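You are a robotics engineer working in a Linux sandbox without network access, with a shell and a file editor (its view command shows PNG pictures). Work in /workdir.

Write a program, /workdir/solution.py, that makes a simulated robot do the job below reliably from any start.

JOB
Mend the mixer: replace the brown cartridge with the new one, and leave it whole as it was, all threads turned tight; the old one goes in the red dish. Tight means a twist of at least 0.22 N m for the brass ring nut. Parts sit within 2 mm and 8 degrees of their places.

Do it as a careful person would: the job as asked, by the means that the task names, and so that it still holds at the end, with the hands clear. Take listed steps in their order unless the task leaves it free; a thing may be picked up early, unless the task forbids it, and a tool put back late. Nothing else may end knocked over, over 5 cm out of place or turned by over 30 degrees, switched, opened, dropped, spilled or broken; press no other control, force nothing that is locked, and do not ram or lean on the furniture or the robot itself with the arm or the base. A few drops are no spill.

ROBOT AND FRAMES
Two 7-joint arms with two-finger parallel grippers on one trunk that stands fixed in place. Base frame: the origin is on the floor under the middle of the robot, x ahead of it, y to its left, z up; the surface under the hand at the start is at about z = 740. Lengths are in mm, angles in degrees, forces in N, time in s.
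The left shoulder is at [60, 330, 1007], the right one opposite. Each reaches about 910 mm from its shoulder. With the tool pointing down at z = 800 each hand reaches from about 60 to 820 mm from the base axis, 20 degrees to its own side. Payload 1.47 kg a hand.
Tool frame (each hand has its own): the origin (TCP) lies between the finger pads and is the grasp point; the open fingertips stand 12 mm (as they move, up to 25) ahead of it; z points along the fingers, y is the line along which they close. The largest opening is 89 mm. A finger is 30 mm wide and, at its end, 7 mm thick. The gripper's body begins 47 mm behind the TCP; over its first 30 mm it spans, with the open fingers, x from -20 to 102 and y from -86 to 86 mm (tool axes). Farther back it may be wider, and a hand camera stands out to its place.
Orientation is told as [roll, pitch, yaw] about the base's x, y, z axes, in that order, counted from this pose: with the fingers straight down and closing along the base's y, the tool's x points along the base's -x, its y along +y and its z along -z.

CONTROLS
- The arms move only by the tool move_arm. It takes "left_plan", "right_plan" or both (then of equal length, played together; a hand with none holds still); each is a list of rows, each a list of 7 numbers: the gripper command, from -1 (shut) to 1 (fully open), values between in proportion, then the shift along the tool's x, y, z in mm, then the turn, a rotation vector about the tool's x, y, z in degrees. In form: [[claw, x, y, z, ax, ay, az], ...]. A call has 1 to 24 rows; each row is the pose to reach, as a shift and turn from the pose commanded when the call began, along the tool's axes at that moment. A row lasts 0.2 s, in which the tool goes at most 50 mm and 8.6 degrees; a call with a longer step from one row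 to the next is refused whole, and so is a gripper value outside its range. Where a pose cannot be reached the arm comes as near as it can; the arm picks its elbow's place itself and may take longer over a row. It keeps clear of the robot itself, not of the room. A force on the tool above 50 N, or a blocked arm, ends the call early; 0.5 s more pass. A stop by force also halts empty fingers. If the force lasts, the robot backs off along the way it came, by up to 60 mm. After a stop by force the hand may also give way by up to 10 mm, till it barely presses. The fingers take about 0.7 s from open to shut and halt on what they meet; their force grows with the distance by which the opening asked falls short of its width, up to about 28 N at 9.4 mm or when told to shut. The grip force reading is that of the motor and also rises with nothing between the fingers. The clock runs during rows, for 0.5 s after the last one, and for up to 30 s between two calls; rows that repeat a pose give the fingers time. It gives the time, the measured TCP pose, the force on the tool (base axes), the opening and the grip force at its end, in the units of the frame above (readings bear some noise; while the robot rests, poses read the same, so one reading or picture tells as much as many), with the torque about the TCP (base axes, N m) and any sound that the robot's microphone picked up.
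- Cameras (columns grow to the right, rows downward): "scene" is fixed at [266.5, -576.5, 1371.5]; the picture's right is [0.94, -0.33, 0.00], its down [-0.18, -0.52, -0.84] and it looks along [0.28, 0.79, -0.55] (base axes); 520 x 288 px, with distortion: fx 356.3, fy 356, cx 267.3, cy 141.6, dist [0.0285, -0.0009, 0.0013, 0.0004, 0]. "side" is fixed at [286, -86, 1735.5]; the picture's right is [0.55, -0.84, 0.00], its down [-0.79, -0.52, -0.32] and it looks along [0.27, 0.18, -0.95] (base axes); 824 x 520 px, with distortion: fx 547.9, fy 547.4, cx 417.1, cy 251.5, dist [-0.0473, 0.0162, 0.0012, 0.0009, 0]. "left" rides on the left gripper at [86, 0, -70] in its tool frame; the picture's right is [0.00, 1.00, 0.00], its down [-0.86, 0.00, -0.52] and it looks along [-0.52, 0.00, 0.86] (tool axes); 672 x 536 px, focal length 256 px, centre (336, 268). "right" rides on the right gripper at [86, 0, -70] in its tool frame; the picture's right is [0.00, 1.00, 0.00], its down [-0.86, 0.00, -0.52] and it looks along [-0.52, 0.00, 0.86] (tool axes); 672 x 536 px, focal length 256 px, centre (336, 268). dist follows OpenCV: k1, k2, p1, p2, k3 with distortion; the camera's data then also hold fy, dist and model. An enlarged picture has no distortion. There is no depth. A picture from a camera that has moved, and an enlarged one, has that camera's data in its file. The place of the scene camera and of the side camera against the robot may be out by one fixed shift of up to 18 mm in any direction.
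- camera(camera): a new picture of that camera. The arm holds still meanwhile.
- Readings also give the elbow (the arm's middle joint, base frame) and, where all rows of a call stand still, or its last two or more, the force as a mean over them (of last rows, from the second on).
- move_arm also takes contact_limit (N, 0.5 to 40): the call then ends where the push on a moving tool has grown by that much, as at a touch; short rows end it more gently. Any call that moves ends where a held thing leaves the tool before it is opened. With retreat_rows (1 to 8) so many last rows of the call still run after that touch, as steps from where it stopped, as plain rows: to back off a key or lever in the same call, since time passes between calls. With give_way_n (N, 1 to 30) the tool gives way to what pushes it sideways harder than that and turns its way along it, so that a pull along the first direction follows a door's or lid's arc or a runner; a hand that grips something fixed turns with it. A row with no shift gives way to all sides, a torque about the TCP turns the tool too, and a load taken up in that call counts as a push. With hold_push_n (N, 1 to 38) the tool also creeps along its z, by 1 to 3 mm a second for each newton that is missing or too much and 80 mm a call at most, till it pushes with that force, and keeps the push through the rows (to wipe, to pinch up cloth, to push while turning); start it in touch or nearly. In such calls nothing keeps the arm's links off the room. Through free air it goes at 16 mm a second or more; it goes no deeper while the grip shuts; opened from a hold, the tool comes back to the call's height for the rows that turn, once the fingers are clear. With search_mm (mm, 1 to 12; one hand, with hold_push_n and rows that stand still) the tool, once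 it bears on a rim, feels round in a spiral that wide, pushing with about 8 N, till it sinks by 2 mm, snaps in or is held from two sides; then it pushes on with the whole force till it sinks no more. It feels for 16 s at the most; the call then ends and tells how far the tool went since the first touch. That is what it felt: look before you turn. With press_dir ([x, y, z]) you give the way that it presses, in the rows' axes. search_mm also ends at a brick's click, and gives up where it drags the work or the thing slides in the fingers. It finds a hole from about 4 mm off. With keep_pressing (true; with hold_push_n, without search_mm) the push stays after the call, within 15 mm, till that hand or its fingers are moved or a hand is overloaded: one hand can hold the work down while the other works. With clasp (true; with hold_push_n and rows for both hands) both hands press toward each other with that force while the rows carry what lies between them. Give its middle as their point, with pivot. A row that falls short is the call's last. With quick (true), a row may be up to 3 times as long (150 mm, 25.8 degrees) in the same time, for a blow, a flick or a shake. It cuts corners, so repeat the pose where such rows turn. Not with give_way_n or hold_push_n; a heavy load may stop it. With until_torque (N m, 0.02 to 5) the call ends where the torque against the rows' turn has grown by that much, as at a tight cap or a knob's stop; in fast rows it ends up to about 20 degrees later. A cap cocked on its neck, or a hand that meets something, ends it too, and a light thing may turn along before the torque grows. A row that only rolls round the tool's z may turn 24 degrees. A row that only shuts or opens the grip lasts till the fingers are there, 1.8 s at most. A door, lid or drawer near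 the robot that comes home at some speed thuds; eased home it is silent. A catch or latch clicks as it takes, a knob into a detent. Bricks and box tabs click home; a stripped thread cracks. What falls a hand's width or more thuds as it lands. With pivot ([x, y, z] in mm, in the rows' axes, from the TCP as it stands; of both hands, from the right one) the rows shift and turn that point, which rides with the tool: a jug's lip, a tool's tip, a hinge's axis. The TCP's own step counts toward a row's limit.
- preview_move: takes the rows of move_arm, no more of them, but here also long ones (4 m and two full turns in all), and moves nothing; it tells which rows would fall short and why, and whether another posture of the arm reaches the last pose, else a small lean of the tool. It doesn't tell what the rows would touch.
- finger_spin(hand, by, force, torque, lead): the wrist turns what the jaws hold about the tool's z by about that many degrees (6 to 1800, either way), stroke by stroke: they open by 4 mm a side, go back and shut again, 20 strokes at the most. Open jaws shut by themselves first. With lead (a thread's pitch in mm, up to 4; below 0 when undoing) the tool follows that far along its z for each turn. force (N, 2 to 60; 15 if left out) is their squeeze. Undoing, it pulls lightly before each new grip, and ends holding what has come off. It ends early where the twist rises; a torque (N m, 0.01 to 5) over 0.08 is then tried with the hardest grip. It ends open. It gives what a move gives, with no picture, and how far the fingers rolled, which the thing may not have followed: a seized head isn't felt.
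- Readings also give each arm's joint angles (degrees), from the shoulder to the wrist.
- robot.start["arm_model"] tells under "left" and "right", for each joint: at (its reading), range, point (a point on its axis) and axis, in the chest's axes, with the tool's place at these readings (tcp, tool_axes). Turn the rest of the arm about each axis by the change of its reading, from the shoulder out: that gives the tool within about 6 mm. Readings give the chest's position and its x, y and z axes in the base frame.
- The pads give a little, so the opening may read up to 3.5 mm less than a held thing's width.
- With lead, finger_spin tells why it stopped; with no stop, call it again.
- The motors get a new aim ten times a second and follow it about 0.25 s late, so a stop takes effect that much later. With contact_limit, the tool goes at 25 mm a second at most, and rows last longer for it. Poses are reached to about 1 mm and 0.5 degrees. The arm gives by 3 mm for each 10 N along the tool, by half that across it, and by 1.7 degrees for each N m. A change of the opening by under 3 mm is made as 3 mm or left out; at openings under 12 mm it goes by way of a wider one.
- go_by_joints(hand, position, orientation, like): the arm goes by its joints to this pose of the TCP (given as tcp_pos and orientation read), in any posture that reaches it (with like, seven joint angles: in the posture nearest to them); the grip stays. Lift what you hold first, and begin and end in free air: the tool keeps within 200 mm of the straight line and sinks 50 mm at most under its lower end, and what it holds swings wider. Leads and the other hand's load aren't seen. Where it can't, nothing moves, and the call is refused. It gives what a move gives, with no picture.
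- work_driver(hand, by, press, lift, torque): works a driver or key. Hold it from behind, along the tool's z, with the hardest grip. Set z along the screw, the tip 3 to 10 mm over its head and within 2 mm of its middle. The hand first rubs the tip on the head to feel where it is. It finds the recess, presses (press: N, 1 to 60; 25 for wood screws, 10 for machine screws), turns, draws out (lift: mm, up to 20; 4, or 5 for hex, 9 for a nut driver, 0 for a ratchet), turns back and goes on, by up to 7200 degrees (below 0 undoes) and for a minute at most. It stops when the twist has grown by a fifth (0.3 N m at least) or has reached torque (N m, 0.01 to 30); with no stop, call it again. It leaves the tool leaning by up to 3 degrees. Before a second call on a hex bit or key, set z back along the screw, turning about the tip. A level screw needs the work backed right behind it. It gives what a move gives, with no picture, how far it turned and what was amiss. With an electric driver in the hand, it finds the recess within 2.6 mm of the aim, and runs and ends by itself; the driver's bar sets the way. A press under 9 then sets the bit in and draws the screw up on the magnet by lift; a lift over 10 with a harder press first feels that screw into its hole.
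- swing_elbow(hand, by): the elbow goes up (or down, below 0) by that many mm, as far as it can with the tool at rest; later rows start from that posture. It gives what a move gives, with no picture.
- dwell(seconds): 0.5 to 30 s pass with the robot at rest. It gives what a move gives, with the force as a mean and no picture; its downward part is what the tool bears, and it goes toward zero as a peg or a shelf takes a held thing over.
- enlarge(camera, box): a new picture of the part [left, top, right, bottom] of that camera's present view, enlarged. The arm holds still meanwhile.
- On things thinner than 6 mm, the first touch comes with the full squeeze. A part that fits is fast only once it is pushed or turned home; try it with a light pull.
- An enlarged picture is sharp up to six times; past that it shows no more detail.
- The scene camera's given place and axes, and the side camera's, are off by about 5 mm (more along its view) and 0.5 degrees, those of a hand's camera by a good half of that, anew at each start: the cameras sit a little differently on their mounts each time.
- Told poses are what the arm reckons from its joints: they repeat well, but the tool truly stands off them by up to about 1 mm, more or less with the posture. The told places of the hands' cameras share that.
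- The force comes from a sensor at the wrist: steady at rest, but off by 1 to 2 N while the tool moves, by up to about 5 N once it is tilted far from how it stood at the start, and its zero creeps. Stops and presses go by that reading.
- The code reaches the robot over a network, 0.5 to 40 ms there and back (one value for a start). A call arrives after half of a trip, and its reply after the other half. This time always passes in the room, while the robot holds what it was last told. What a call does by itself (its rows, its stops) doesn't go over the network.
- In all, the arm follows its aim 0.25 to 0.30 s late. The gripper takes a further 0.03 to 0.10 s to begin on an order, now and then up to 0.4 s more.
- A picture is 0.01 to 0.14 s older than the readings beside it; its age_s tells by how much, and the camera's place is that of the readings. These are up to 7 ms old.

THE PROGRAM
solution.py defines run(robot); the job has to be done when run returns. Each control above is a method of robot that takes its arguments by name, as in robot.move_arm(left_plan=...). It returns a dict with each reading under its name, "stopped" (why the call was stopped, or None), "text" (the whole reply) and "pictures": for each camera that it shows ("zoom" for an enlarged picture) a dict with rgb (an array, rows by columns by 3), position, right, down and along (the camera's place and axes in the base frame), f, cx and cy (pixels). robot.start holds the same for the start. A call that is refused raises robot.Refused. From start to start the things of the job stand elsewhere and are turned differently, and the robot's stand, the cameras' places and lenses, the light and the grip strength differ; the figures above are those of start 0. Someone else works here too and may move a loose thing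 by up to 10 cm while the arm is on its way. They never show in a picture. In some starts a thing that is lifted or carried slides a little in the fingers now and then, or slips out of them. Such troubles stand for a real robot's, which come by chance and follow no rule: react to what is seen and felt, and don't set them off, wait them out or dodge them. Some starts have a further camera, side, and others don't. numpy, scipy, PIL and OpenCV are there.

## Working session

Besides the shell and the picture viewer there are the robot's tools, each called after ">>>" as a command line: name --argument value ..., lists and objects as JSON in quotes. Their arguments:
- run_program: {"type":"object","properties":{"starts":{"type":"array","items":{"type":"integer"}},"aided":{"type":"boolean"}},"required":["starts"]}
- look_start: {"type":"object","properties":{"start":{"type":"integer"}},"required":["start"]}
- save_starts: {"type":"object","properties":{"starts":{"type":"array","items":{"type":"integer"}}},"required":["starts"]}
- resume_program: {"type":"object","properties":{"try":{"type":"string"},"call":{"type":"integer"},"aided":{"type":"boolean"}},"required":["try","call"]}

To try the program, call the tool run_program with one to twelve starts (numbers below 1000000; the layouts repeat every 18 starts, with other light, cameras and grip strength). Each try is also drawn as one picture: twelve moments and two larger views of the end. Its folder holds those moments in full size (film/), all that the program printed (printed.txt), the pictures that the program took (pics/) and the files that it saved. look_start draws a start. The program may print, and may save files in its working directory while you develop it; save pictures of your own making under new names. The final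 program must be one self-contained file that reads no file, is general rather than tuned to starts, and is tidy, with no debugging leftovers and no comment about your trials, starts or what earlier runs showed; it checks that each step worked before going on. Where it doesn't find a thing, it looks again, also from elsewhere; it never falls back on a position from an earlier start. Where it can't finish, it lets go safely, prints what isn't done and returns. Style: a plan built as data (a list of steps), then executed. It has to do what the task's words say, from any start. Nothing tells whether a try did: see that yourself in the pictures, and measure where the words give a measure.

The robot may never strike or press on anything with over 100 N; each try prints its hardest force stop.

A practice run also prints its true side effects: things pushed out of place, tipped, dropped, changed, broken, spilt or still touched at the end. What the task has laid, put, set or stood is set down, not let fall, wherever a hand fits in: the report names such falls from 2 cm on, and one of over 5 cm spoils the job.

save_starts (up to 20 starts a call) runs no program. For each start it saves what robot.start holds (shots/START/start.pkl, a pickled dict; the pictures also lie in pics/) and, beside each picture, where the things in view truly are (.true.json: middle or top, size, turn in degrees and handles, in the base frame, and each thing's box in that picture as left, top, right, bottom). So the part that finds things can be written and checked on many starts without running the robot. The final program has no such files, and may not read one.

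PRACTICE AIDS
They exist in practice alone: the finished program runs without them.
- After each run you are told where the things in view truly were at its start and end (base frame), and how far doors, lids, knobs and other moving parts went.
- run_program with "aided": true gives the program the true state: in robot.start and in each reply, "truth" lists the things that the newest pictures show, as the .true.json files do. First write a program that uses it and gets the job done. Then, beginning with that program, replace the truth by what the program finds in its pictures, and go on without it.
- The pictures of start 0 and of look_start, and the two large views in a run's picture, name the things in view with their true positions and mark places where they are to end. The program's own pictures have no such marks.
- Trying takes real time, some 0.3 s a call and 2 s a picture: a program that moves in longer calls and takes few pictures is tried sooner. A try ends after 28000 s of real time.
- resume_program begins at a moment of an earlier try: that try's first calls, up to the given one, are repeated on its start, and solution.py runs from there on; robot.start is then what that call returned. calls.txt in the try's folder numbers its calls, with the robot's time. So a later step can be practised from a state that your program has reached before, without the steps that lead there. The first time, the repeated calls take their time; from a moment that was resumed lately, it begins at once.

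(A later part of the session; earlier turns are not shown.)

```bash
cd /workdir && ls && wc -l src/* && cat build.sh && ls runs | tail -20
```

```text
ax.pkl
base.py
build.sh
cal010.pkl
common.py
dev_tumble.py
devlog.py
fuzz.py
fuzz2.py
fuzz3.py
lib.py
mkresume.py
mock.py
mont.py
mounts.pkl
pics
runs
shots
showlog.py
solution.py
src
src_016
start0
sub.py
t1.py
t10.py
t11.py
t12.py
t13.py
t14.py
t15.py
t16.py
t17.py
t18.py
t19.py
t2.py
t20.py
t21.py
t22.py
t23.py
t24.py
t25.py
t26.py
t27.py
t28.py
t3.py
t30.py
t32.py
t33.py
t34.py
t35.py
t4.py
t5.py
t6.py
t7.py
t8.py
t9.py
t_cal.py
v
  133 src/a_head.py
  161 src/b_shapes.py
  160 src/c_vision.py
  174 src/d_find.py
  199 src/e_arm.py
  127 src/f_room.py
  257 src/g1_scout.py
  380 src/g2_hand.py
  203 src/h_job.py
 1794 total
#!/bin/sh
# build.sh [dev]
cat src/[a-h]*_*.py > solution.py
[ "$1" = dev ] && cat devlog.py >> solution.py
python -m pyflakes solution.py 2>/dev/null; wc -l solution.py
016_start28
016_start29
016_start30
016_start31
016_start34
016_start35
016_start40
017_start0
017_start25
018_start17
018_start24
018_start35
018_start4
018_start8
019_start17
020_start17
021_start17
022_start13
022_start25
022_start9
```

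```bash
cd /workdir && cat src/a_head.py src/b_shapes.py src/c_vision.py
```

```text
"""Mend the mixer tap: take it apart, swap the cartridge and build it up again.

The hand cameras find every part by matching a small edge model of it, on the table as well
as between the fingers.  The job is the list of steps in PLAN, at the end of this file.
Lengths are in mm, angles in degrees, forces in N; a pose is a 4 x 4 matrix.
"""
import copy
import itertools
import math
from dataclasses import dataclass, replace

import cv2
import numpy as np
from scipy.optimize import least_squares
from scipy.spatial.transform import Rotation

TABLE = 740.0
BOARD = TABLE + 9
DISH_FLOOR = BOARD + 4
BLOCK_TOP = BOARD + 26
RIM = BOARD + 108
THREAD_PITCH = 1.5
MAX_OPENING = 89.0
STANDING, LYING, UPSIDE_DOWN = range(3)


class Trouble(Exception):
    """A step cannot be finished."""


# ---------------------------------------------------------------- geometry

def pose(at=(0, 0, 0), yaw=0.0, pitch=0.0, roll=0.0):
    result = np.eye(4)
    result[:3, :3] = Rotation.from_euler('xyz', [roll, pitch, yaw], degrees=True).as_matrix()
    result[:3, 3] = at
    return result


def tool_pose(at, yaw=0.0, pitch=0.0, roll=0.0):
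    """The pose of a hand; with all angles zero its fingers point straight down."""
    return pose(at, yaw, pitch, roll) @ np.diag([-1.0, 1.0, -1.0, 1.0])


def tool_angles(tool):
    """Yaw, pitch and roll of a hand."""
    upright = tool[:3, :3] @ np.diag([-1.0, 1.0, -1.0])
    return Rotation.from_matrix(upright).as_euler('xyz', degrees=True)[::-1]


def moved(frame, shift=(0, 0, 0), turn=(0, 0, 0)):
    """The frame shifted, and turned about its own origin, along the outer axes."""
    result = frame.copy()
    result[:3, :3] = Rotation.from_rotvec(turn, degrees=True).as_matrix() @ frame[:3, :3]
    result[:3, 3] += shift
    return result


def apply(frame, points):
    return np.asarray(points, float) @ frame[:3, :3].T + frame[:3, 3]


def inverse(frame):
    return np.linalg.inv(frame)


def place_of(frame):
    return frame[:3, 3].copy()


def heading(frame):
    return math.degrees(math.atan2(frame[1, 0], frame[0, 0]))


def tilt(frame):
    return math.degrees(math.acos(np.clip(frame[2, 2], -1, 1)))


def attitude(frame):
    """By how many quarter turns a part is tipped over: STANDING, LYING or UPSIDE_DOWN."""
    return round(tilt(frame) / 90)


def axis_heading(frame):
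    """The way that a lying part's top points."""
    return math.degrees(math.atan2(frame[1, 2], frame[0, 2]))


def raised(frame, height):
    result = frame.copy()
    result[..., 2, 3] += height
    return result


def turn_between(one, other):
    """The rotation vector that turns one frame into the other, along the outer axes."""
    return Rotation.from_matrix(other[:3, :3] @ one[:3, :3].T).as_rotvec(degrees=True)


def differ(one, other, shift, turn):
    return (np.linalg.norm(place_of(other) - place_of(one)) > shift
            or np.linalg.norm(turn_between(one, other)) > turn)


def straight(start, goal, step=40.0, turn=8.0):
    """Poses from start to goal, at most step and turn apart."""
    shift, rotation = place_of(goal) - place_of(start), turn_between(start, goal)
    count = math.ceil(max(np.linalg.norm(shift) / step, np.linalg.norm(rotation) / turn, 1))
    return [moved(start, shift * k / count, rotation * k / count) for k in range(1, count + 1)]


def apart(one, other):
    """Level distance between the origins of two frames."""
    return float(np.linalg.norm(one[:2, 3] - other[:2, 3]))


def wrap(angle, period=360.0):
    return (angle + period / 2) % period - period / 2


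def span(half, step):
    return np.arange(-round(half / step), round(half / step) + 1) * step


def grid(*axes):
    return np.stack(np.meshgrid(*axes, indexing='ij'), -1).reshape(-1, len(axes)).astype(float)


def level(angle, radius=1.0):
    angle = np.radians(angle)
    return np.stack([np.cos(angle), np.sin(angle), 0 * angle], -1) * radius


# ---------------------------------------------------------------- models of the things
# A model's origin is the middle of its foot; x points along its handle, key or spout.

def ring(radius, z, corners=48, at=(0, 0)):
    return polygon(level(np.arange(corners) * 360 / corners, radius) + [*at, z])


def polygon(points):
    return list(zip(points, np.roll(points, -1, axis=0)))


def rectangle(x0, x1, half_width, z):
    return polygon([(x0, -half_width, z), (x1, -half_width, z), (x1, half_width, z), (x0, half_width, z)])


def mirrored(start, end):
    return [(start, end), (np.multiply(start, (1, -1, 1)), np.multiply(end, (1, -1, 1)))]


@dataclass
class Shape:
    """Edges to look for, and the solids that may hide them."""
    edges: list
    walls: list = ()      # (radius, z0, z1): round walls, seen by their outline
    tubes: list = ()      # (inner radius, outer radius, z0, z1)
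    boxes: list = ()      # (lowest corner, highest corner)

    def outline(self, eye, spacing):
        """Points on the edges that show from eye, and the edges' directions there."""
        segments = list(self.edges)
        bearing = math.degrees(math.atan2(eye[1], eye[0]))
        for radius, z0, z1 in self.walls:
            graze = math.degrees(math.acos(min(1.0, radius / math.hypot(*eye[:2]))))
            for foot in level(bearing + np.array([-graze, graze]), radius):
                segments.append((foot + (0, 0, z0), foot + (0, 0, z1)))
        start, end = np.array(segments, float).transpose(1, 0, 2)
        length = np.linalg.norm(end - start, axis=1)
        marks = np.arange(spacing / 2, length.sum(), spacing)
        index = np.searchsorted(np.cumsum(length), marks)
        along = (end - start)[index] / length[index, None]
        points = end[index] - along * (np.cumsum(length)[index] - marks)[:, None]
        shown = self.shows(points, eye)
        return points[shown], along[shown]

    def shows(self, points, eye):
        ray = (eye - points) / np.linalg.norm(eye - points, axis=1, keepdims=True)
        probe = points[:, None] + ray[:, None] * np.geomspace(1, 90, 40)[:, None]
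        radius, z = np.hypot(probe[..., 0], probe[..., 1]), probe[..., 2]
        hidden = np.zeros(z.shape, bool)
        for inner, outer, z0, z1 in self.tubes:
            hidden |= (radius >= inner) & (radius < outer - 0.3) & (z > z0) & (z < z1 - 0.2)
        for low, high in self.boxes:
            hidden |= ((probe > np.add(low, 0.2)) & (probe < np.subtract(high, 0.2))).all(-1)
        return ~hidden.any(1)


def cartridge(edges, walls=(), boxes=()):
    rings = ring(17.5, 0.5) + ring(17.5, 28.9) + ring(12, 30) + ring(12, 54.9) + ring(11.1, 56)
    return Shape(rings + edges, [(17.5, 1, 29), (12, 30, 55), *walls], [(0, 17.5, 0, 29.3), (0, 12, 0, 55.3)],
                 [((-5, -5, 55), (5, 5, 74)), *boxes])


DOTS = np.array([(10, -5, 26.2), (10, 5, 26.2)])      # the lever's red dot and its blue dot
KEY_SPOTS = np.array([(17.8, -2, 30), (17.8, 2, 30), (19, 0, 8), (19, 0, 16), (19, 0, 24)])
SHOULDER_SPOTS = level(np.arange(0, 360, 45), 14.5) + (0, 0, 30)
BODY_SPOTS = np.vstack([SHOULDER_SPOTS, SHOULDER_SPOTS * (0.75, 0.75, 0.5)])
NECK_SPOTS = level(np.arange(0, 360, 45), 9.2) + (0, 0, 56)
STEM_EDGES = (rectangle(-5, 5, 5, 56) + rectangle(-3.9, 3.9, 3.9, 76)
              + [((x, y, 56), (x, y, 72)) for x in (-5, 5) for y in (-5, 5)])
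KEY_EDGES = mirrored((19, 4, 1), (19, 4, 29)) + [((16.2, -4, 30), (16.2, 4, 30))]

DOT_RINGS = Shape(ring(2.8, DOTS[0, 2], 12, DOTS[0, :2]) + ring(2.8, DOTS[1, 2], 12, DOTS[1, :2]))
HUB = Shape(ring(20.5, 26) + ring(22.5, 24), tubes=[(0, 22.5, 0, 24), (0, 20.5, 0, 26)])
LEVER = Shape(HUB.edges + DOT_RINGS.edges + mirrored((24, 10, 22.8), (82, 10, 22.8)),
              tubes=HUB.tubes, boxes=[((18, -8, 15), (84, 8, 25))])
DOME = Shape(ring(13.4, 20) + ring(22, 19.7) + ring(24.5, 16), tubes=[(14, 24.5, 0, 16), (14, 22, 0, 19.7)])
FALLEN_DOME = Shape(DOME.edges + ring(24.5, 0) + ring(21.4, 0) + ring(13.4, 17.5), [(24.5, 0, 16)],
                    [(21.7, 24.5, 0.2, 16), (19.5, 24.5, 5, 16), (18, 23, 14, 18), (13.8, 22, 17.7, 19.7)])
NUT = Shape(ring(12.7, 22.3, 12) + ring(19.9, 22.6, 12) + ring(20.2, 7.6),
            tubes=[(13.4, 19.2, 8, 22), (13.4, 20.2, 0, 7.6)])
ROUND_NUT = Shape(ring(12.4, 22.3) + ring(19.5, 22.6))
FALLEN_NUT = Shape(ROUND_NUT.edges + ring(20, 7.8) + ring(20.1, 0) + ring(14.5, 0) + ring(12.4, 1.2),
                   [(20.1, 0, 7.6), (19.5, 8, 22)], [(14.8, 20.1, 0.2, 7.8), (13, 19.3, 1.4, 22.3)])
CARTRIDGE = cartridge(STEM_EDGES + KEY_EDGES, boxes=[((16, -4, 0), (19, 4, 30))])
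ROUND_CARTRIDGE = cartridge([], walls=[(5.8, 57, 75)])
STEM = Shape(STEM_EDGES, boxes=CARTRIDGE.boxes)
MOUTH = Shape(ring(20.6, -0.4) + ring(24.5, -0.5))
NECK = Shape(ring(12, 54.9) + ring(11.1, 56) + STEM_EDGES, [(12, 38, 55)], CARTRIDGE.tubes, CARTRIDGE.boxes)
BLOCK = Shape(rectangle(-60, 100, 60, -82.6), tubes=[(0, 26, -80, 20)], boxes=[((0, -14, -60), (115, 14, -15))])
DISH = Shape(rectangle(-54, 54, 44, 21))
BOARD_TOP = Shape(rectangle(-100, 100, 265, 0))


@dataclass(eq=False)
class Kind:
    """What is known of a kind of part."""
    shape: Shape
    rough: Shape          # the same all round, for the first search
    fallen: Shape         # the same all round, for when it does not stand
    attitudes: int        # in how many of the attitudes it is looked for
    radius: float         # its axis' height when it lies
    bulk: list            # (x0, x1, radius, z0, z1): the room that it takes
    period: float         # the turn after which it looks alike; 0 if it is round
    spins: range          # turns of the hand about it at which the jaws can take it
    width: float          # the opening that the jaws read when they hold it
    tips: float           # the fingertips' height over its foot when it is held,
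    lowest: float         # and the least height of their corners
    seat: float           # its foot's height over the tap's rim when it is home,
    rest: float           # when it has been put on but not yet made fast,
    gate: float           # just before it enters the close fit,
    clear: float          # and when it is lifted clear of the tap
    pull: float           # the force that may be used to lift it off

    @property
    def height(self):
        return max(block[4] for block in self.bulk)

    def resting(self, how):
        """Its pose over its footing in this attitude."""
        return pose((0, 0, (0, self.radius, self.height)[how]), pitch=90 * how)

    def centred(self, how):
        """Its pose in this attitude with its middle over the origin."""
        return pose((-self.height / 2 * (how == LYING), 0, 0)) @ self.resting(how)

    def footing(self, frame):
        """A level frame on the floor under the part; x runs along the part if it lies."""
        how = attitude(frame)
        yaw = (heading(frame), axis_heading(frame), heading(frame) + 180)[how]
        return pose(place_of(frame) - place_of(self.resting(how)), yaw)

    def seen_as(self, frame):
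        """The kind as it is recognised in this pose: its turn is told only while it stands."""
        if attitude(frame) == STANDING:
            return self
        return replace(self, shape=self.fallen, rough=self.fallen, period=0)


LEVER_KIND = Kind(LEVER, HUB, HUB, 1, 22.5, [(0, 0, 22.5, 0, 26), (25, 75, 11, 14, 26)],
                  period=360, spins=range(-30, 31, 15), width=44.8, tips=4.5, lowest=2.5,
                  seat=21, rest=22, gate=36, clear=44, pull=16)
DOME_KIND = Kind(DOME, DOME, FALLEN_DOME, 3, 24.5, [(0, 0, 24.5, 0, 20)],
                 period=0, spins=range(-180, 180, 15), width=47.2, tips=5, lowest=2.5,
                 seat=0, rest=1, gate=19, clear=44, pull=16)
NUT_KIND = Kind(NUT, ROUND_NUT, FALLEN_NUT, 3, 20, [(0, 0, 20.5, 0, 23)],
                period=30, spins=range(-180, 180, 30), width=38.6, tips=7, lowest=2.5,
                seat=-8, rest=-3.5, gate=21, clear=44, pull=7)
CARTRIDGE_KIND = Kind(CARTRIDGE, ROUND_CARTRIDGE, ROUND_CARTRIDGE, 2, 17.5, [(0, 0, 19, 0, 30), (0, 0, 12, 30, 76)],
                      period=360, spins=range(-180, 180, 15), width=24, tips=41, lowest=32,
                      seat=-38, rest=-38, gate=-6, clear=7, pull=9)


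@dataclass(eq=False)
class Part:
    name: str
    kind: Kind
    blue: bool = False
    pose: np.ndarray = None           # none while it is carried or missing
    last_place: np.ndarray = None     # where to look first when it is missing


# ---------------------------------------------------------------- seeing

CAMERA_MOUNT = pose((86, 0, -70), pitch=-31.16) @ pose(yaw=90)


def hand_boxes(opening):
    """The palm, the fingers and their links as boxes in the tool frame."""
    half, tip = opening / 2, fingertip(opening)
    boxes = [((-25, -90, -90), (28, 90, -45))]
    for side in (-1, 1):
        for depth, back, front in ((8, 16, -1), (12, 38, 16), (20, 52, 37), (32, 62, 48), (45, 70, 58)):
            y0, y1 = sorted((side * half, side * (half + depth)))
            boxes.append(((-16, y0, tip - back), (16, y1, tip - front)))
    return boxes


def fingertip(opening):
    """How far the fingertips stand ahead of the TCP."""
    return float(np.interp(opening, [24, 40, 56, 70, 89], [25.4, 24.4, 22.2, 18.9, 12.6]))


class View:
    """A hand camera's picture with the camera's pose."""

    def __init__(self, picture, tool, mount, opening):
        self.rgb = np.asarray(picture['rgb'], np.float32)
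        self.focal = picture['f']
        self.centre = np.array([picture['cx'], picture['cy']])
        self.size = np.array(self.rgb.shape[1::-1])
        self.tool, self.mount, self.opening = tool, mount, opening
        self.fields = {}

    @property
    def camera(self):
        return self.tool @ self.mount

    def masked(self, kept):
        """The same view, faded to plain grey where kept goes from 1 to 0."""
        other = copy.copy(self)
        other.rgb, other.fields = (120 + (self.rgb - 120) * kept[..., None]).astype(np.float32), {}
        return other

    def project(self, points):
        local = apply(inverse(self.camera), points)
        return self.centre + self.focal * local[..., :2] / np.maximum(local[..., 2:], 1.0)

    def on_plane(self, pixels, z):
        rays = np.insert((np.asarray(pixels) - self.centre) / self.focal, 2, 1, axis=-1) @ self.camera[:3, :3].T
        eye = place_of(self.camera)
        return eye + rays * ((z - eye[2]) / np.minimum(rays[..., 2:], -1e-3))

    def scale(self, point):
        """Pixels for each mm at this point."""
        return self.focal / max(30.0, apply(inverse(self.camera), point)[2])

    def shows(self, points):
        """Whether the points are in the picture and not behind the hand."""
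        pixels = self.project(points)
        free = ((pixels > 1) & (pixels < self.size - 2)).all(-1)
        eye = place_of(self.mount)
        ray = apply(inverse(self.tool), points) - eye + 1e-9
        for corners in hand_boxes(self.opening):
            low, high = ((np.array(corner) - eye) / ray for corner in corners)
            free &= np.minimum(low, high).max(-1) > np.minimum(np.maximum(low, high).min(-1), 1)
        return free

    def sample(self, pixels, image=None):
        count = pixels.size // 2
        sheet = np.zeros((count // 1000 + 1, 1000, 2), np.float32)
        sheet.reshape(-1, 2)[:count] = pixels.reshape(-1, 2)
        values = cv2.remap(self.rgb if image is None else image, sheet, None, cv2.INTER_LINEAR)
        return values.reshape(sheet.size // 2, -1)[:count].reshape(pixels.shape[:-1] + (-1,))

    def colours(self, points):
        return self.sample(self.project(points))

    def edge_field(self, blur):
        """Edge direction at each pixel as (cos, sin) of its double angle, short where it is weak."""
        blur = round(max(blur, 0.7), 1)
        if blur not in self.fields:
            image = cv2.GaussianBlur(np.log(self.rgb + 25), (0, 0), blur)
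            gx, gy = (cv2.Sobel(image, -1, *order, scale=blur / 8) for order in ((1, 0), (0, 1)))
            xx, yy, xy = (gx * gx).sum(2), (gy * gy).sum(2), (gx * gy).sum(2)
            self.fields[blur] = np.dstack([xx - yy, 2 * xy]) / (xx + yy + 0.04 ** 2)[..., None]
        return self.fields[blur]

    def edge_points(self, shape, frame, spacing):
        """A shape's visible edge points in the room, with the edges' normals in the picture."""
        points, along = shape.outline(apply(inverse(frame), place_of(self.camera)), spacing)
        points, ahead = apply(frame, points), apply(frame, points + 0.1 * along)
        tangent = self.project(ahead) - self.project(points)
        normal = tangent[:, ::-1] * (1, -1) / (np.linalg.norm(tangent, axis=1, keepdims=True) + 1e-9)
        return points, normal

    def scores(self, shape, frame, shifts, step, wary=False):
        """How well the shape's edges are met (1 at best) for each shift; wary gives no credit for mere stripes."""
        scale = self.scale(place_of(frame))
        points, normal = self.edge_points(shape, frame, max(1.5, 2 / scale, step))
        shown = self.shows(points) | (np.abs(shifts).max() > 15)
        count = max(shown.sum(), 0.7 * len(shown), 1)
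        if not shown.any():
            return np.zeros(len(shifts))
        points, (nx, ny) = points[shown], normal[shown].T
        found = self.sample(self.project(points + shifts[:, None]), self.edge_field(0.6 * step * scale))
        wanted = np.c_[nx * nx - ny * ny, 2 * nx * ny]
        return np.tensordot(found, wanted - wary * wanted.mean(0)) / count

    def score(self, shape, frame):
        return float(self.scores(shape, frame, np.zeros((1, 3)), 0.6)[0])

    def scan(self, shape, frames, shifts, step, wary=False):
        """The best shift of each frame, as (score, frame), best first."""
        found = []
        for frame in frames:
            scores = self.scores(shape, frame, shifts, step, wary)
            found.append((float(scores.max()), moved(frame, shifts[scores.argmax()])))
        return sorted(found, key=lambda hit: -hit[0])

    def refine(self, shape, frame, slack, axes=np.eye(3), reaches=(2, 1.4, 1, 0.7, 0.5, 0.5)):
        """Pull the shape onto the picture's edges; slack holds three shifts and three turns along axes."""
        image = np.log(self.rgb + 25)
        scale = self.scale(place_of(frame))
        change = np.zeros(6)

        def changed(by):
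            return moved(frame, axes @ by[:3], axes @ by[3:])

        for reach in reaches:
            now = changed(change)
            points, normal = self.edge_points(shape, now, max(0.7, 1.5 / scale))
            shown = self.shows(points)
            if shown.sum() < 12:
                break
            points, normal = points[shown], normal[shown]
            pixels = self.project(points)
            reach = max(reach * scale, 1.5)
            offsets = np.linspace(-1.5, 1.5, 25) * reach
            soft = cv2.GaussianBlur(image, (0, 0), max(0.6, reach / 5))
            profile = self.sample(pixels[:, None] + normal[:, None] * offsets[:, None], soft)
            slope = np.linalg.norm(np.gradient(profile, axis=1), axis=2)
            peak = (slope >= np.roll(slope, 1, 1)) & (slope >= np.roll(slope, -1, 1))
            peak[:, [0, -1]] = False
            merit = peak * np.sqrt(slope) * np.exp(-0.5 * (offsets / reach) ** 2)
            best, rows = merit.argmax(1).clip(1, 23), np.arange(len(points))
            before, top, after = (slope[rows, best + k] for k in (-1, 0, 1))
            fraction = (0.5 * (after - before) / np.maximum(2 * top - before - after, 1e-9)).clip(-0.5, 0.5)
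            miss = (offsets[best] + fraction * reach / 8) / scale
            weight = peak.any(1) * top ** 2 / (top ** 2 + 0.015 ** 2)
            local = apply(inverse(now), points)
            jacobian = np.stack([((self.project(apply(changed(change + 0.01 * unit), local)) - pixels)
                                  * normal).sum(1) / 0.01 / scale for unit in np.eye(6)], 1)
            stiffness, step = np.diag(np.asarray(slack, float) ** -2), np.zeros(6)
            for _ in range(5):
                trust = weight / (1 + ((miss - jacobian @ step) / (0.35 * reach / scale)) ** 2) / 0.7 ** 2
                step = np.linalg.solve(jacobian.T * trust @ jacobian + stiffness,
                                       jacobian.T * trust @ miss - stiffness @ change)
            change = change + step
        return changed(change)
```

```bash
cd /workdir && cat src/d_find.py src/e_arm.py src/f_room.py
```

```text
# ---------------------------------------------------------------- finding things in a view
# Each finder gives a score and a pose.

CERTAIN = 0.72            # the score that leaves no doubt,
SURE = 0.55               # the score that a thing needs when it is searched for,
LIKELY = 0.47             # and when it is seen where it is expected


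def redness(rgb):
    return (rgb[..., 0] - np.maximum(rgb[..., 1], rgb[..., 2])) / (rgb.sum(-1) + 40)


def blueness(rgb):
    return (rgb[..., 1] + rgb[..., 2] - 2 * rgb[..., 0]) / (rgb.sum(-1) + 40)


def best(hits):
    return max(hits, key=lambda hit: hit[0], default=(0.0, None))


def flat_shifts(half, step):
    return grid(span(half, step), span(half, step), [0])


def patches(view, mask, z, least):
    """Level frames on the mask's patches of at least that area, long side along x, largest first."""
    mask = cv2.morphologyEx(mask.astype(np.uint8), cv2.MORPH_OPEN, np.ones((3, 3), np.uint8))
    found = []
    for outline in cv2.findContours(mask, cv2.RETR_EXTERNAL, cv2.CHAIN_APPROX_NONE)[0]:
        points = view.on_plane(outline[:, 0], z)[:, :2].astype(np.float32)
        middle, (length, width), angle = cv2.minAreaRect(points)
        if least < cv2.contourArea(points) and max(length, width) < 700 and np.abs(points).max() < 1300:
            found.append((cv2.contourArea(points), pose((*middle, z), angle + 90 * (width > length))))
    return [frame for _, frame in sorted(found, key=lambda patch: -patch[0])]


def find_flat(view, shape, guess, reach, turn):
    """A large level thing within reach and turn of the guess."""
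    frame = guess
    for half, step, sweep, twist in ((reach, 4, turn, 3), (4, 1, 3, 1)):
        frames = [frame @ pose(yaw=yaw) for yaw in span(sweep, twist)]
        frame = view.scan(shape, frames, flat_shifts(half, step), step)[0][1]
    frame = view.refine(shape, frame, (5, 5, 0.01, 0.01, 0.01, 5))
    return float(view.scores(shape, frame, np.zeros((1, 3)), 1.5)[0]), frame


def find_board(view):
    rgb = cv2.GaussianBlur(view.rgb, (0, 0), 1.5)
    hits = []
    for patch in patches(view, (blueness(rgb) > 0.12) & (rgb[..., 2] > rgb[..., 0] * 1.25), BOARD, 12000)[:3]:
        facing = wrap(heading(patch) + 90, 180) + 180
        hits.append(find_flat(view, BOARD_TOP, pose(place_of(patch), facing), 180, 9))
    return best(hits)


def find_dish(view, board):
    red = redness(cv2.GaussianBlur(view.rgb, (0, 0), 1.5))
    reds = view.masked(np.interp(red, [0.11, 0.19], [0, 1]))
    hits = []
    for patch in patches(view, red > 0.17, BOARD + 15, 700)[:3]:
        x, y, _ = place_of(inverse(board) @ patch)
        guess = pose((*patch[:2, 3], BOARD if abs(x) < 110 and abs(y) < 275 else TABLE), heading(patch))
        score, frame = find_flat(reds, DISH, guess, 48, 90)
        if np.median(redness(view.colours(apply(frame, grid([-40, 0, 40], [-32, 32], [12]))))) > 0.06:
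            hits.append((score, frame))
    return best(hits)


def has_its_colours(view, part, frame, spots=BODY_SPOTS):
    if part.kind is LEVER_KIND:
        red, blue = blueness(view.colours(apply(frame, DOTS)))
        return blue - red > 0.08
    if part.kind is CARTRIDGE_KIND:
        return (np.percentile(blueness(view.colours(apply(frame, spots))), 70) > 0.2) == part.blue
    return True


def turned_to_key(view, frame):
    """Of the turns at which a cartridge's square stem looks about the same, the one with the red key at x."""
    def evidence(turned):
        spots = apply(turned, KEY_SPOTS)
        shown = view.shows(spots) & CARTRIDGE.shows(KEY_SPOTS, apply(inverse(turned), place_of(view.camera)))
        if not shown.any():
            return 0.06
        return np.percentile(redness(view.colours(spots[shown])), 75) - max(body, 0) + 0.04 * (shown.sum() < 3)

    body = np.median(redness(view.colours(apply(frame, SHOULDER_SPOTS))))
    return max((frame @ pose(yaw=yaw + off) for off in (0, -12, 12) for yaw in (0, 90, 180, 270)), key=evidence)


def best_spin(view, shape, frame, half):
    frames = [frame @ pose(yaw=yaw) for yaw in span(half, 3)]
    return view.scan(shape, frames, flat_shifts(2, 0.7), 0.7)[0][1]


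def find_part(view, part, guess):
    """A part close to the guess, and in the same attitude."""
    kind, how = part.kind if part.kind is CARTRIDGE_KIND else part.kind.seen_as(guess), attitude(guess)
    slack = (5, 5, 0.2, 0.1, 0.1, 5 if how == LYING else 0.001)
    frames = [kind.footing(guess) @ kind.resting(how)]
    if how == LYING:
        middle = pose((0, 0, 0.4 * kind.height))
        frames = [moved(frames[0] @ middle, turn=(0, 0, yaw)) @ inverse(middle) for yaw in span(15, 3)]
    frame = view.refine(kind.rough, view.scan(kind.rough, frames, flat_shifts(9, 1), 1)[0][1], slack)
    if kind is CARTRIDGE_KIND:
        frame = turned_to_key(view, best_spin(view, STEM, frame, 45))
    if kind.period:
        frame = best_spin(view, kind.shape, frame, 24 if kind is CARTRIDGE_KIND else kind.period / 2)
        frame = view.refine(kind.shape, frame, slack[:5] + (5,))
    score = view.score(kind.shape, frame) * has_its_colours(view, part, frame)
    return score, kind.footing(frame) @ kind.resting(how)


def find_seated(view, shape, guess, period, rise=0.0, reach=7):
    """A shape on the tap's axis."""
    frames = [guess @ pose(yaw=yaw) for yaw in span(min(period / 2, 15), 3)]
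    shifts = grid(span(reach, 1), span(reach, 1), span(rise, 1))
    fits = [view.refine(shape, frame, (5, 5, 0.1 + rise, 0.05, 0.05, 5 if period else 0.001))
            for _, frame in view.scan(shape, frames, shifts, 1)[:2]]
    return best((view.score(shape, fit), fit) for fit in fits)


def find_on_tap(view, part, tap):
    """The part that is uppermost on the tap, or the bare mouth."""
    if part is None:
        return find_seated(view, MOUTH, tap, 0)
    kind = part.kind
    shape = NECK if kind is CARTRIDGE_KIND else kind.shape
    score, frame = find_seated(view, shape, part.pose, kind.period, 4 if kind is NUT_KIND else 0)
    return score * has_its_colours(view, part, frame, NECK_SPOTS), frame


def find_in_hand(view, kind, expected):
    """A held part, given where it would be had it not slid."""
    axes = view.tool[:3, :3]
    middle = (0, 0, kind.height * 0.75)
    for swing, spin, slide in ((12, 12, 8), (28, 42, 14)):
        frames = [moved(expected @ pose(yaw=yaw), turn=axes[:, 1] * pitch)
                  for yaw in span(min(spin, kind.period / 2), 6) for pitch in span(swing, 4)]
        frames = [moved(frame, apply(expected, middle) - apply(frame, middle)) for frame in frames]
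        shifts = grid(span(slide, 1), span(1, 1), span(slide, 1)) @ axes.T
        fits = [view.refine(kind.shape, frame, (5, 1, 5, 1, 5, 5 if kind.period else 0.001), axes)
                for _, frame in view.scan(kind.shape, frames, shifts, 1)[:4]]
        score, frame = best((view.score(kind.shape, fit), fit) for fit in fits)
        if score > SURE:
            break
    return score, frame


def candidates(view, part, how, around, room):
    """Likely poses of a part in this attitude, within a hand's length of a place and where no other thing is."""
    kind, hits = part.kind, []
    yaws = range(0, 360, 15) if how == LYING else [heading(room.tap)]
    stances = [pose(yaw=yaw) @ kind.centred(how) for yaw in yaws]
    shape, shifts = kind.seen_as(stances[0]).rough, flat_shifts(30, 2)
    for cell in flat_shifts(180, 60) + around * (1, 1, 0):
        floors = np.stack([room.floor(cell + shifts + margin) for margin in level(np.arange(0, 360, 90), 7)])
        for z in np.unique(floors):
            middles = cell + shifts + (0, 0, z + apply(stances[0], (0, 0, kind.height / 2))[2])
            vacant = (floors == z).any(0) & room.vacant(middles, part) & view.shows(middles)
            for stance in stances:
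                frame, open_ = moved(stance, cell + (0, 0, z)), vacant
                if kind is CARTRIDGE_KIND:
                    tint = blueness(view.colours(apply(frame, SHOULDER_SPOTS[::2]) + shifts[:, None]))
                    open_ = vacant & ((tint > 0.3 if part.blue else tint < -0.1).sum(1) >= 2)
                if open_.any():
                    hits += view.scan(shape, [frame], shifts[open_], 2, wary=True)
    chosen = []
    for score, frame in sorted(hits, key=lambda hit: -hit[0]):
        if score > 0.22 and len(chosen) < 5 and all(differ(frame, other, 8, 20) for other in chosen):
            chosen.append(frame)
    return chosen


# ---------------------------------------------------------------- the arms

UPPER_ARM, FOREARM = 299.0, 350.0
WRIST_BEHIND, WRIST_ASIDE = 247.0, 76.0
WRIST_ZERO = -176.0       # the last joint's angle when the camera is on the elbow's side
BERTH = 200.0             # how far a hand keeps from where the other one rests,
CRUISE = 980.0            # and the height at which it passes under it
ELBOW_UP = [0, -40, 0, 130, 0, 90, WRIST_ZERO + 30]
BODY_BOXES = [((-22, -88, -77), (104, 88, -47)), ((-45, -70, -130), (104, 70, -100)),
              ((-50, -50, -300), (50, 50, -160))]


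def unit(vectors):
    return vectors / (np.linalg.norm(vectors, axis=-1, keepdims=True) + 1e-9)


def lean_of(tools):
    return np.degrees(np.arccos(np.clip(-tools[..., 2, 2], -1, 1)))


def hand_points(*openings):
    """Points that fill the hand at these openings, in the tool frame."""
    boxes = [(box, 17) for opening in openings for box in hand_boxes(opening)[1:]]
    boxes += zip(BODY_BOXES, (26, 38, 50))
    return np.vstack([grid(*(np.linspace(a, b, math.ceil((b - a) / spacing) + 1) for a, b in zip(*box)))
                      for box, spacing in boxes])


def hand_corners(opening):
    return np.vstack([grid(*zip(*box)) for box in hand_boxes(opening)[1:] + BODY_BOXES])


def part_points(kind):
    return np.vstack([level(np.arange(0, 360, 45), radius) + (x, 0, z) for x0, x1, radius, z0, z1 in kind.bulk
                      for x in np.arange(x0, x1 + 1, 25) for z in (z0, z1)])


class Arm:
    """One arm with its gripper and its camera."""

    def __init__(self, robot, side):
        self.robot, self.side = robot, side
        self.sign = 1 if side == 'left' else -1
        self.shoulder = np.add(robot.start['chest position'], (60, 330 * self.sign, 0))
        self.full_stretch = UPPER_ARM + FOREARM - 11
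        self.reading = robot.start
        self.aim = self.tool
        self.claw = 1.0
        self.mount = CAMERA_MOUNT
        self.heard = ''
        self.held = None      # the part that it carries,
        self.hold = None      # that part's pose in the tool frame,
        self.model = None     # what it is recognised by,
        self.width = 0.0      # and its width between the jaws
        self.rest = self.upright(self.shoulder + (270, 0, 90), 30)

    @property
    def tool(self):
        roll, pitch, yaw = self.reading[self.side + '_orientation']
        return tool_pose(self.reading[self.side + '_tcp_pos'], yaw, pitch, roll)

    @property
    def opening(self):
        return self.reading[self.side + '_width']

    @property
    def push(self):
        return self.reading[self.side + '_ft_force'][2]

    @property
    def twist(self):
        return self.reading[self.side + '_ft_torque'][2]

    @property
    def wrist(self):
        return self.reading[self.side + '_joint angles'][6] - WRIST_ZERO

    def bearing(self, place):
        return np.degrees(np.arctan2(place[1] - self.shoulder[1], place[0] - self.shoulder[0]))

    def upright(self, place, wrist):
        """The hand pointing straight down at this place, with the wrist turned that far."""
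        return tool_pose(place, self.bearing(place) + self.sign * wrist)

    def posture(self, tools):
        """For poses of the hand: the arm's stretch, the wrist's turn and the wrist's bend."""
        shoulder = np.einsum('...ji,...j->...i', tools[..., :3, :3], self.shoulder - tools[..., :3, 3])
        aside = unit(shoulder * (1, 1, 0))
        line = shoulder - aside * WRIST_ASIDE + (0, 0, WRIST_BEHIND)
        stretch, line, up = np.linalg.norm(line, axis=-1), unit(line), tools[..., 2, :3]
        up = unit(up - line * (up * line).sum(-1, keepdims=True))
        cos = np.clip((FOREARM ** 2 + stretch ** 2 - UPPER_ARM ** 2) / (2 * FOREARM * stretch), -1, 1)[..., None]
        elbow = line * cos + up * np.sqrt(1 - cos ** 2)
        wrist = np.degrees(self.sign * np.arctan2(elbow[..., 1], elbow[..., 0])) % 360
        return stretch, wrist, np.degrees(np.arctan2((elbow * aside).sum(-1), -elbow[..., 2]))

    def strain(self, tools, leeway=0.0):
        """How awkward the poses are for the arm; infinite where they are out of its reach."""
        stretch, wrist, bend = self.posture(tools)
        other = place_of(self.rest)[:2] * (1, -1)
        berth = [np.linalg.norm(tools[..., :2, 3] - back * tools[..., :2, 2] - other, axis=-1) - BERTH
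                 for back in (0, WRIST_BEHIND)]
        slack = np.minimum.reduce([self.full_stretch - stretch, 165 - np.abs(wrist - 180), bend - 38, 165 - bend, *berth])
        return np.where(slack >= -leeway, lean_of(tools) + np.maximum(14 - slack, 0), np.inf)

    def within_reach(self, tool):
        """The pose, leaned outward about the TCP if it is too far off as it is."""
        outward = level(self.bearing(place_of(tool)) - 90)
        leaned = (moved(tool, turn=outward * lean) for lean in range(12))
        return next((other for other in leaned if self.posture(other)[0] <= self.full_stretch + 3), tool)

    def winding(self, tools):
        """About the yaw of the poses, counted along the wrist's range."""
        return self.bearing(tools[..., :3, 3].T) + self.sign * self.posture(tools)[1]

    def stance(self, tool, wrist=None):
        """A pose as six numbers: place, lean, and a yaw that is counted along the wrist's range."""
        lean = unit(np.cross((0, 0, -1), tool[:3, 2])) * lean_of(tool)
        wrist = self.posture(tool)[1] if wrist is None else wrist
        about = self.bearing(place_of(tool)) + self.sign * wrist
        return np.r_[place_of(tool), lean[:2], about + wrap(tool_angles(moved(tool, turn=-lean))[0] - about)]

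    def sweep(self, start, end, step, turn):
        """Poses from one stance to another, drawn in where they would be out of reach."""
        change = end - start
        swing = np.linalg.norm(change[3:5]) + abs(change[5])
        count = math.ceil(max(np.linalg.norm(change[:3]) / step, swing / turn, 1))
        poses = []
        for stance in np.linspace(start, end, count + 1)[1:]:
            tool = moved(tool_pose(stance[:3], stance[5]), turn=(*stance[3:5], 0))
            excess = max(self.posture(tool)[0] - self.full_stretch - 4, 0)
            poses.append(moved(tool, level(self.bearing(stance), -1.15 * excess)))
        return poses

    def unfold(self):
        """Go to rest with the elbow straight up: from that posture the arm reaches all round."""
        self.reading = self.robot.go_by_joints(hand=self.side, position=place_of(self.rest).tolist(),
                                               orientation=tool_angles(self.rest)[::-1].tolist(), like=ELBOW_UP)
        self.aim = self.tool

    def play(self, poses, **limits):
        """Go through the poses; tells why the arm stopped early, if it did."""
        while poses:
            rows = []
            for change in inverse(self.aim) @ np.array(poses[:24]):
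                turn = Rotation.from_matrix(change[:3, :3]).as_rotvec(degrees=True)
                if np.linalg.norm(turn) > 150 and rows:
                    break
                rows.append([self.claw, *place_of(change).round(3).tolist(), *turn.round(3).tolist()])
            self.reading = self.robot.move_arm(**{self.side + '_plan': rows}, **limits)
            self.heard += str(self.reading.get('heard') or '')
            if self.reading['stopped']:
                self.aim = self.tool
                return self.reading['stopped']
            self.aim, poses = poses[len(rows) - 1], poses[len(rows):]
        return None

    def line(self, goal, step=30.0):
        return self.play(straight(self.aim, goal, step))

    def touch(self, goal, force, step):
        """Go slowly toward the goal; tells whether something stopped the hand on the way."""
        return self.play(straight(self.aim, goal, step, 3), contact_limit=force) is not None

    def roll(self, angle, rise, step, **limits):
        """Turn about the upright through the TCP; tells why it stopped early, if it did."""
        shares = np.linspace(0, 1, math.ceil(abs(angle) / step + 1e-6) + 1)[1:]
        return self.play([moved(self.aim, (0, 0, rise * share), (0, 0, angle * share)) for share in shares], **limits)

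    def settle(self, goal, within=0.7):
        """Take out what the readings show to be left of the way to the goal."""
        for _ in range(3):
            if not differ(self.tool, goal, within, 0.6):
                break
            self.aim = self.tool
            self.line(goal)

    def grip(self, opening):
        self.claw = float(np.clip(2 * opening / MAX_OPENING - 1, -1, 1))
        self.play([self.aim] * 2)

    def holds(self):
        return abs(self.opening - self.width) < 4

    def view(self, picture):
        return View(picture, self.tool, self.mount, self.opening)

    def look(self):
        return self.view(self.robot.camera(camera=self.side)['pictures'][self.side])

    def look_closely(self, point, radius):
        """An enlarged picture of what lies within the radius of a point."""
        whole = self.view(self.robot.start['pictures'][self.side])
        half = np.clip(radius * whole.scale(point), 45, 260) * np.array([1.25, 1])
        middle = np.clip(whole.project(point), half, whole.size - half)
        box = np.r_[middle - half, middle + half].round().astype(int).tolist()
        return self.view(self.robot.enlarge(camera=self.side, box=box)['pictures']['zoom'])


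# ---------------------------------------------------------------- the room

@dataclass
class Prism:
    """A rounded rectangle that is solid from the floor up to its top."""
    frame: np.ndarray
    x0: float
    x1: float
    half_width: float
    radius: float
    top: float

    def aside(self, points):
        x, y, _ = np.moveaxis(apply(inverse(self.frame), points), -1, 0)
        along, across = np.maximum(self.x0 - x, x - self.x1), np.abs(y) - self.half_width
        return np.hypot(np.maximum(along, 0), np.maximum(across, 0)) - self.radius

    def gap(self, points):
        return np.maximum(self.aside(points), points[..., 2] - self.top)


def carried(frames, points):
    """The points in the room for each of the frames that they ride on."""
    return np.einsum('nij,pj->npi', frames[:, :3, :3], points) + frames[:, None, :3, 3]


class Room:
    """Where the things are."""

    def __init__(self):
        self.board = self.tap = self.dish = None
        self.parts = {'lever': Part('lever', LEVER_KIND),
                      'dome': Part('dome', DOME_KIND),
                      'nut': Part('ring nut', NUT_KIND),
                      'old': Part('old cartridge', CARTRIDGE_KIND),
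                      'new': Part('new cartridge', CARTRIDGE_KIND, blue=True)}

    def over_tap(self, frame):
        return frame is not None and apart(frame, self.tap) < 6 and attitude(frame) == STANDING

    def stack(self):
        """The parts on the tap, from the bottom up."""
        return sorted((part for part in self.parts.values() if self.over_tap(part.pose)),
                      key=lambda part: part.kind.seat)

    def move_tap(self, frame):
        for part in self.stack():
            part.pose = frame @ inverse(self.tap) @ part.pose
        self.tap = frame

    def in_dish(self, part):
        if part.pose is None:
            return False
        x, y, _ = apply(inverse(self.dish) @ part.pose, (0, 0, 20))
        return abs(x) < 34 and abs(y) < 24

    def surfaces(self):
        """What a part can stand on, from the bottom up."""
        found = [Prism(self.board, -105, 105, 270, 0, BOARD), Prism(self.tap, -60, 100, 60, 0, BLOCK_TOP)]
        if self.dish is not None:
            found.insert(1, Prism(self.dish, -50, 50, 40, 0, self.dish[2, 3] + DISH_FLOOR - BOARD))
        return found

    def floor(self, points):
        heights = np.full(np.shape(points)[:-1], TABLE)
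        for surface in self.surfaces():
            heights = np.where(surface.aside(points) <= 0, surface.top, heights)
        return heights

    def settled(self, kind, frame):
        """The pose in which a part comes to rest when it is let go in this one."""
        foot = kind.footing(frame)
        return raised(foot, self.floor(place_of(foot)) - foot[2, 3]) @ kind.resting(attitude(frame))

    def floor_gap(self, points):
        """How far the points are from the table, the other surfaces and the tap's rim."""
        gaps = [surface.gap(points) for surface in self.surfaces() + [Prism(self.tap, 0, 0, 0, 25, RIM)]]
        return np.minimum.reduce(gaps + [points[..., 2] - TABLE]) - 0.5

    def things(self, without, at_tap):
        found = [Prism(self.tap, 20, 105, 0, 14, RIM - 15), Prism(self.tap, -60, 100, 60, 0, BLOCK_TOP - 5)]
        if not at_tap:
            found.append(Prism(self.tap, 0, 0, 0, 26, RIM))
        if self.dish is not None:
            for yaw, half, out in ((0, 54, 44), (90, 44, 54), (180, 54, 44), (270, 44, 54)):
                wall = self.dish @ pose(yaw=yaw) @ pose((0, out, 0))
                found.append(Prism(wall, -half, half, 0, 1, self.dish[2, 3] + 22))
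        for part in self.parts.values():
            if part is without or part.pose is None or at_tap and self.over_tap(part.pose):
                continue
            foot = part.kind.footing(part.pose)
            for x0, x1, radius, z0, z1 in part.kind.bulk:
                if attitude(part.pose) == LYING:
                    found.append(Prism(foot, z0 + 8, z1 - 8, 0, radius + 2, part.pose[2, 3] + radius))
                else:
                    found.append(Prism(foot, x0, x1, 0, radius, foot[2, 3] + z1))
        return found

    def vacant(self, points, without):
        return np.all([thing.gap(points) > 5 for thing in self.things(without, False)], axis=0)

    def leaflet_gap(self, points):
        """The leaflet leans back; it stands behind the board and behind every loose part."""
        back = inverse(self.tap)
        foot = min([-150] + [apply(back @ part.pose, part_points(part.kind))[:, 0].min()
                             for part in self.parts.values() if part.pose is not None])
        return (apply(back, points)[..., 0] - foot) * 0.87 + (points[..., 2] - TABLE) * 0.5

    def thing_gap(self, points, without=None, at_tap=False):
        """How far the points are from everything that must not be touched, less a margin."""
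        gaps = [thing.gap(points) for thing in self.things(without, at_tap)]
        return np.minimum.reduce(gaps + [self.leaflet_gap(points)]) - 5

    def gaps(self, tools, points, without=None):
        """The room that is left round points that ride on the hand, for each of its poses."""
        points = carried(np.array(tools), points)
        return np.minimum(self.floor_gap(points), self.thing_gap(points, without)).min(-1)

    def free_spots(self, part, frames):
        """The frames at which the part would be clear of the rest, as (cost, frame), best first."""
        frames = np.array(frames)
        gaps = self.thing_gap(carried(frames, part_points(part.kind)) * (1, 1, 0) + (0, 0, BOARD), part).min(-1)
        spots = [(max(45 - gap, 0) + 0.05 * apart(frame, self.tap), frame)
                 for gap, frame in zip(gaps, frames) if gap > 10]
        return sorted(spots, key=lambda spot: spot[0])
```

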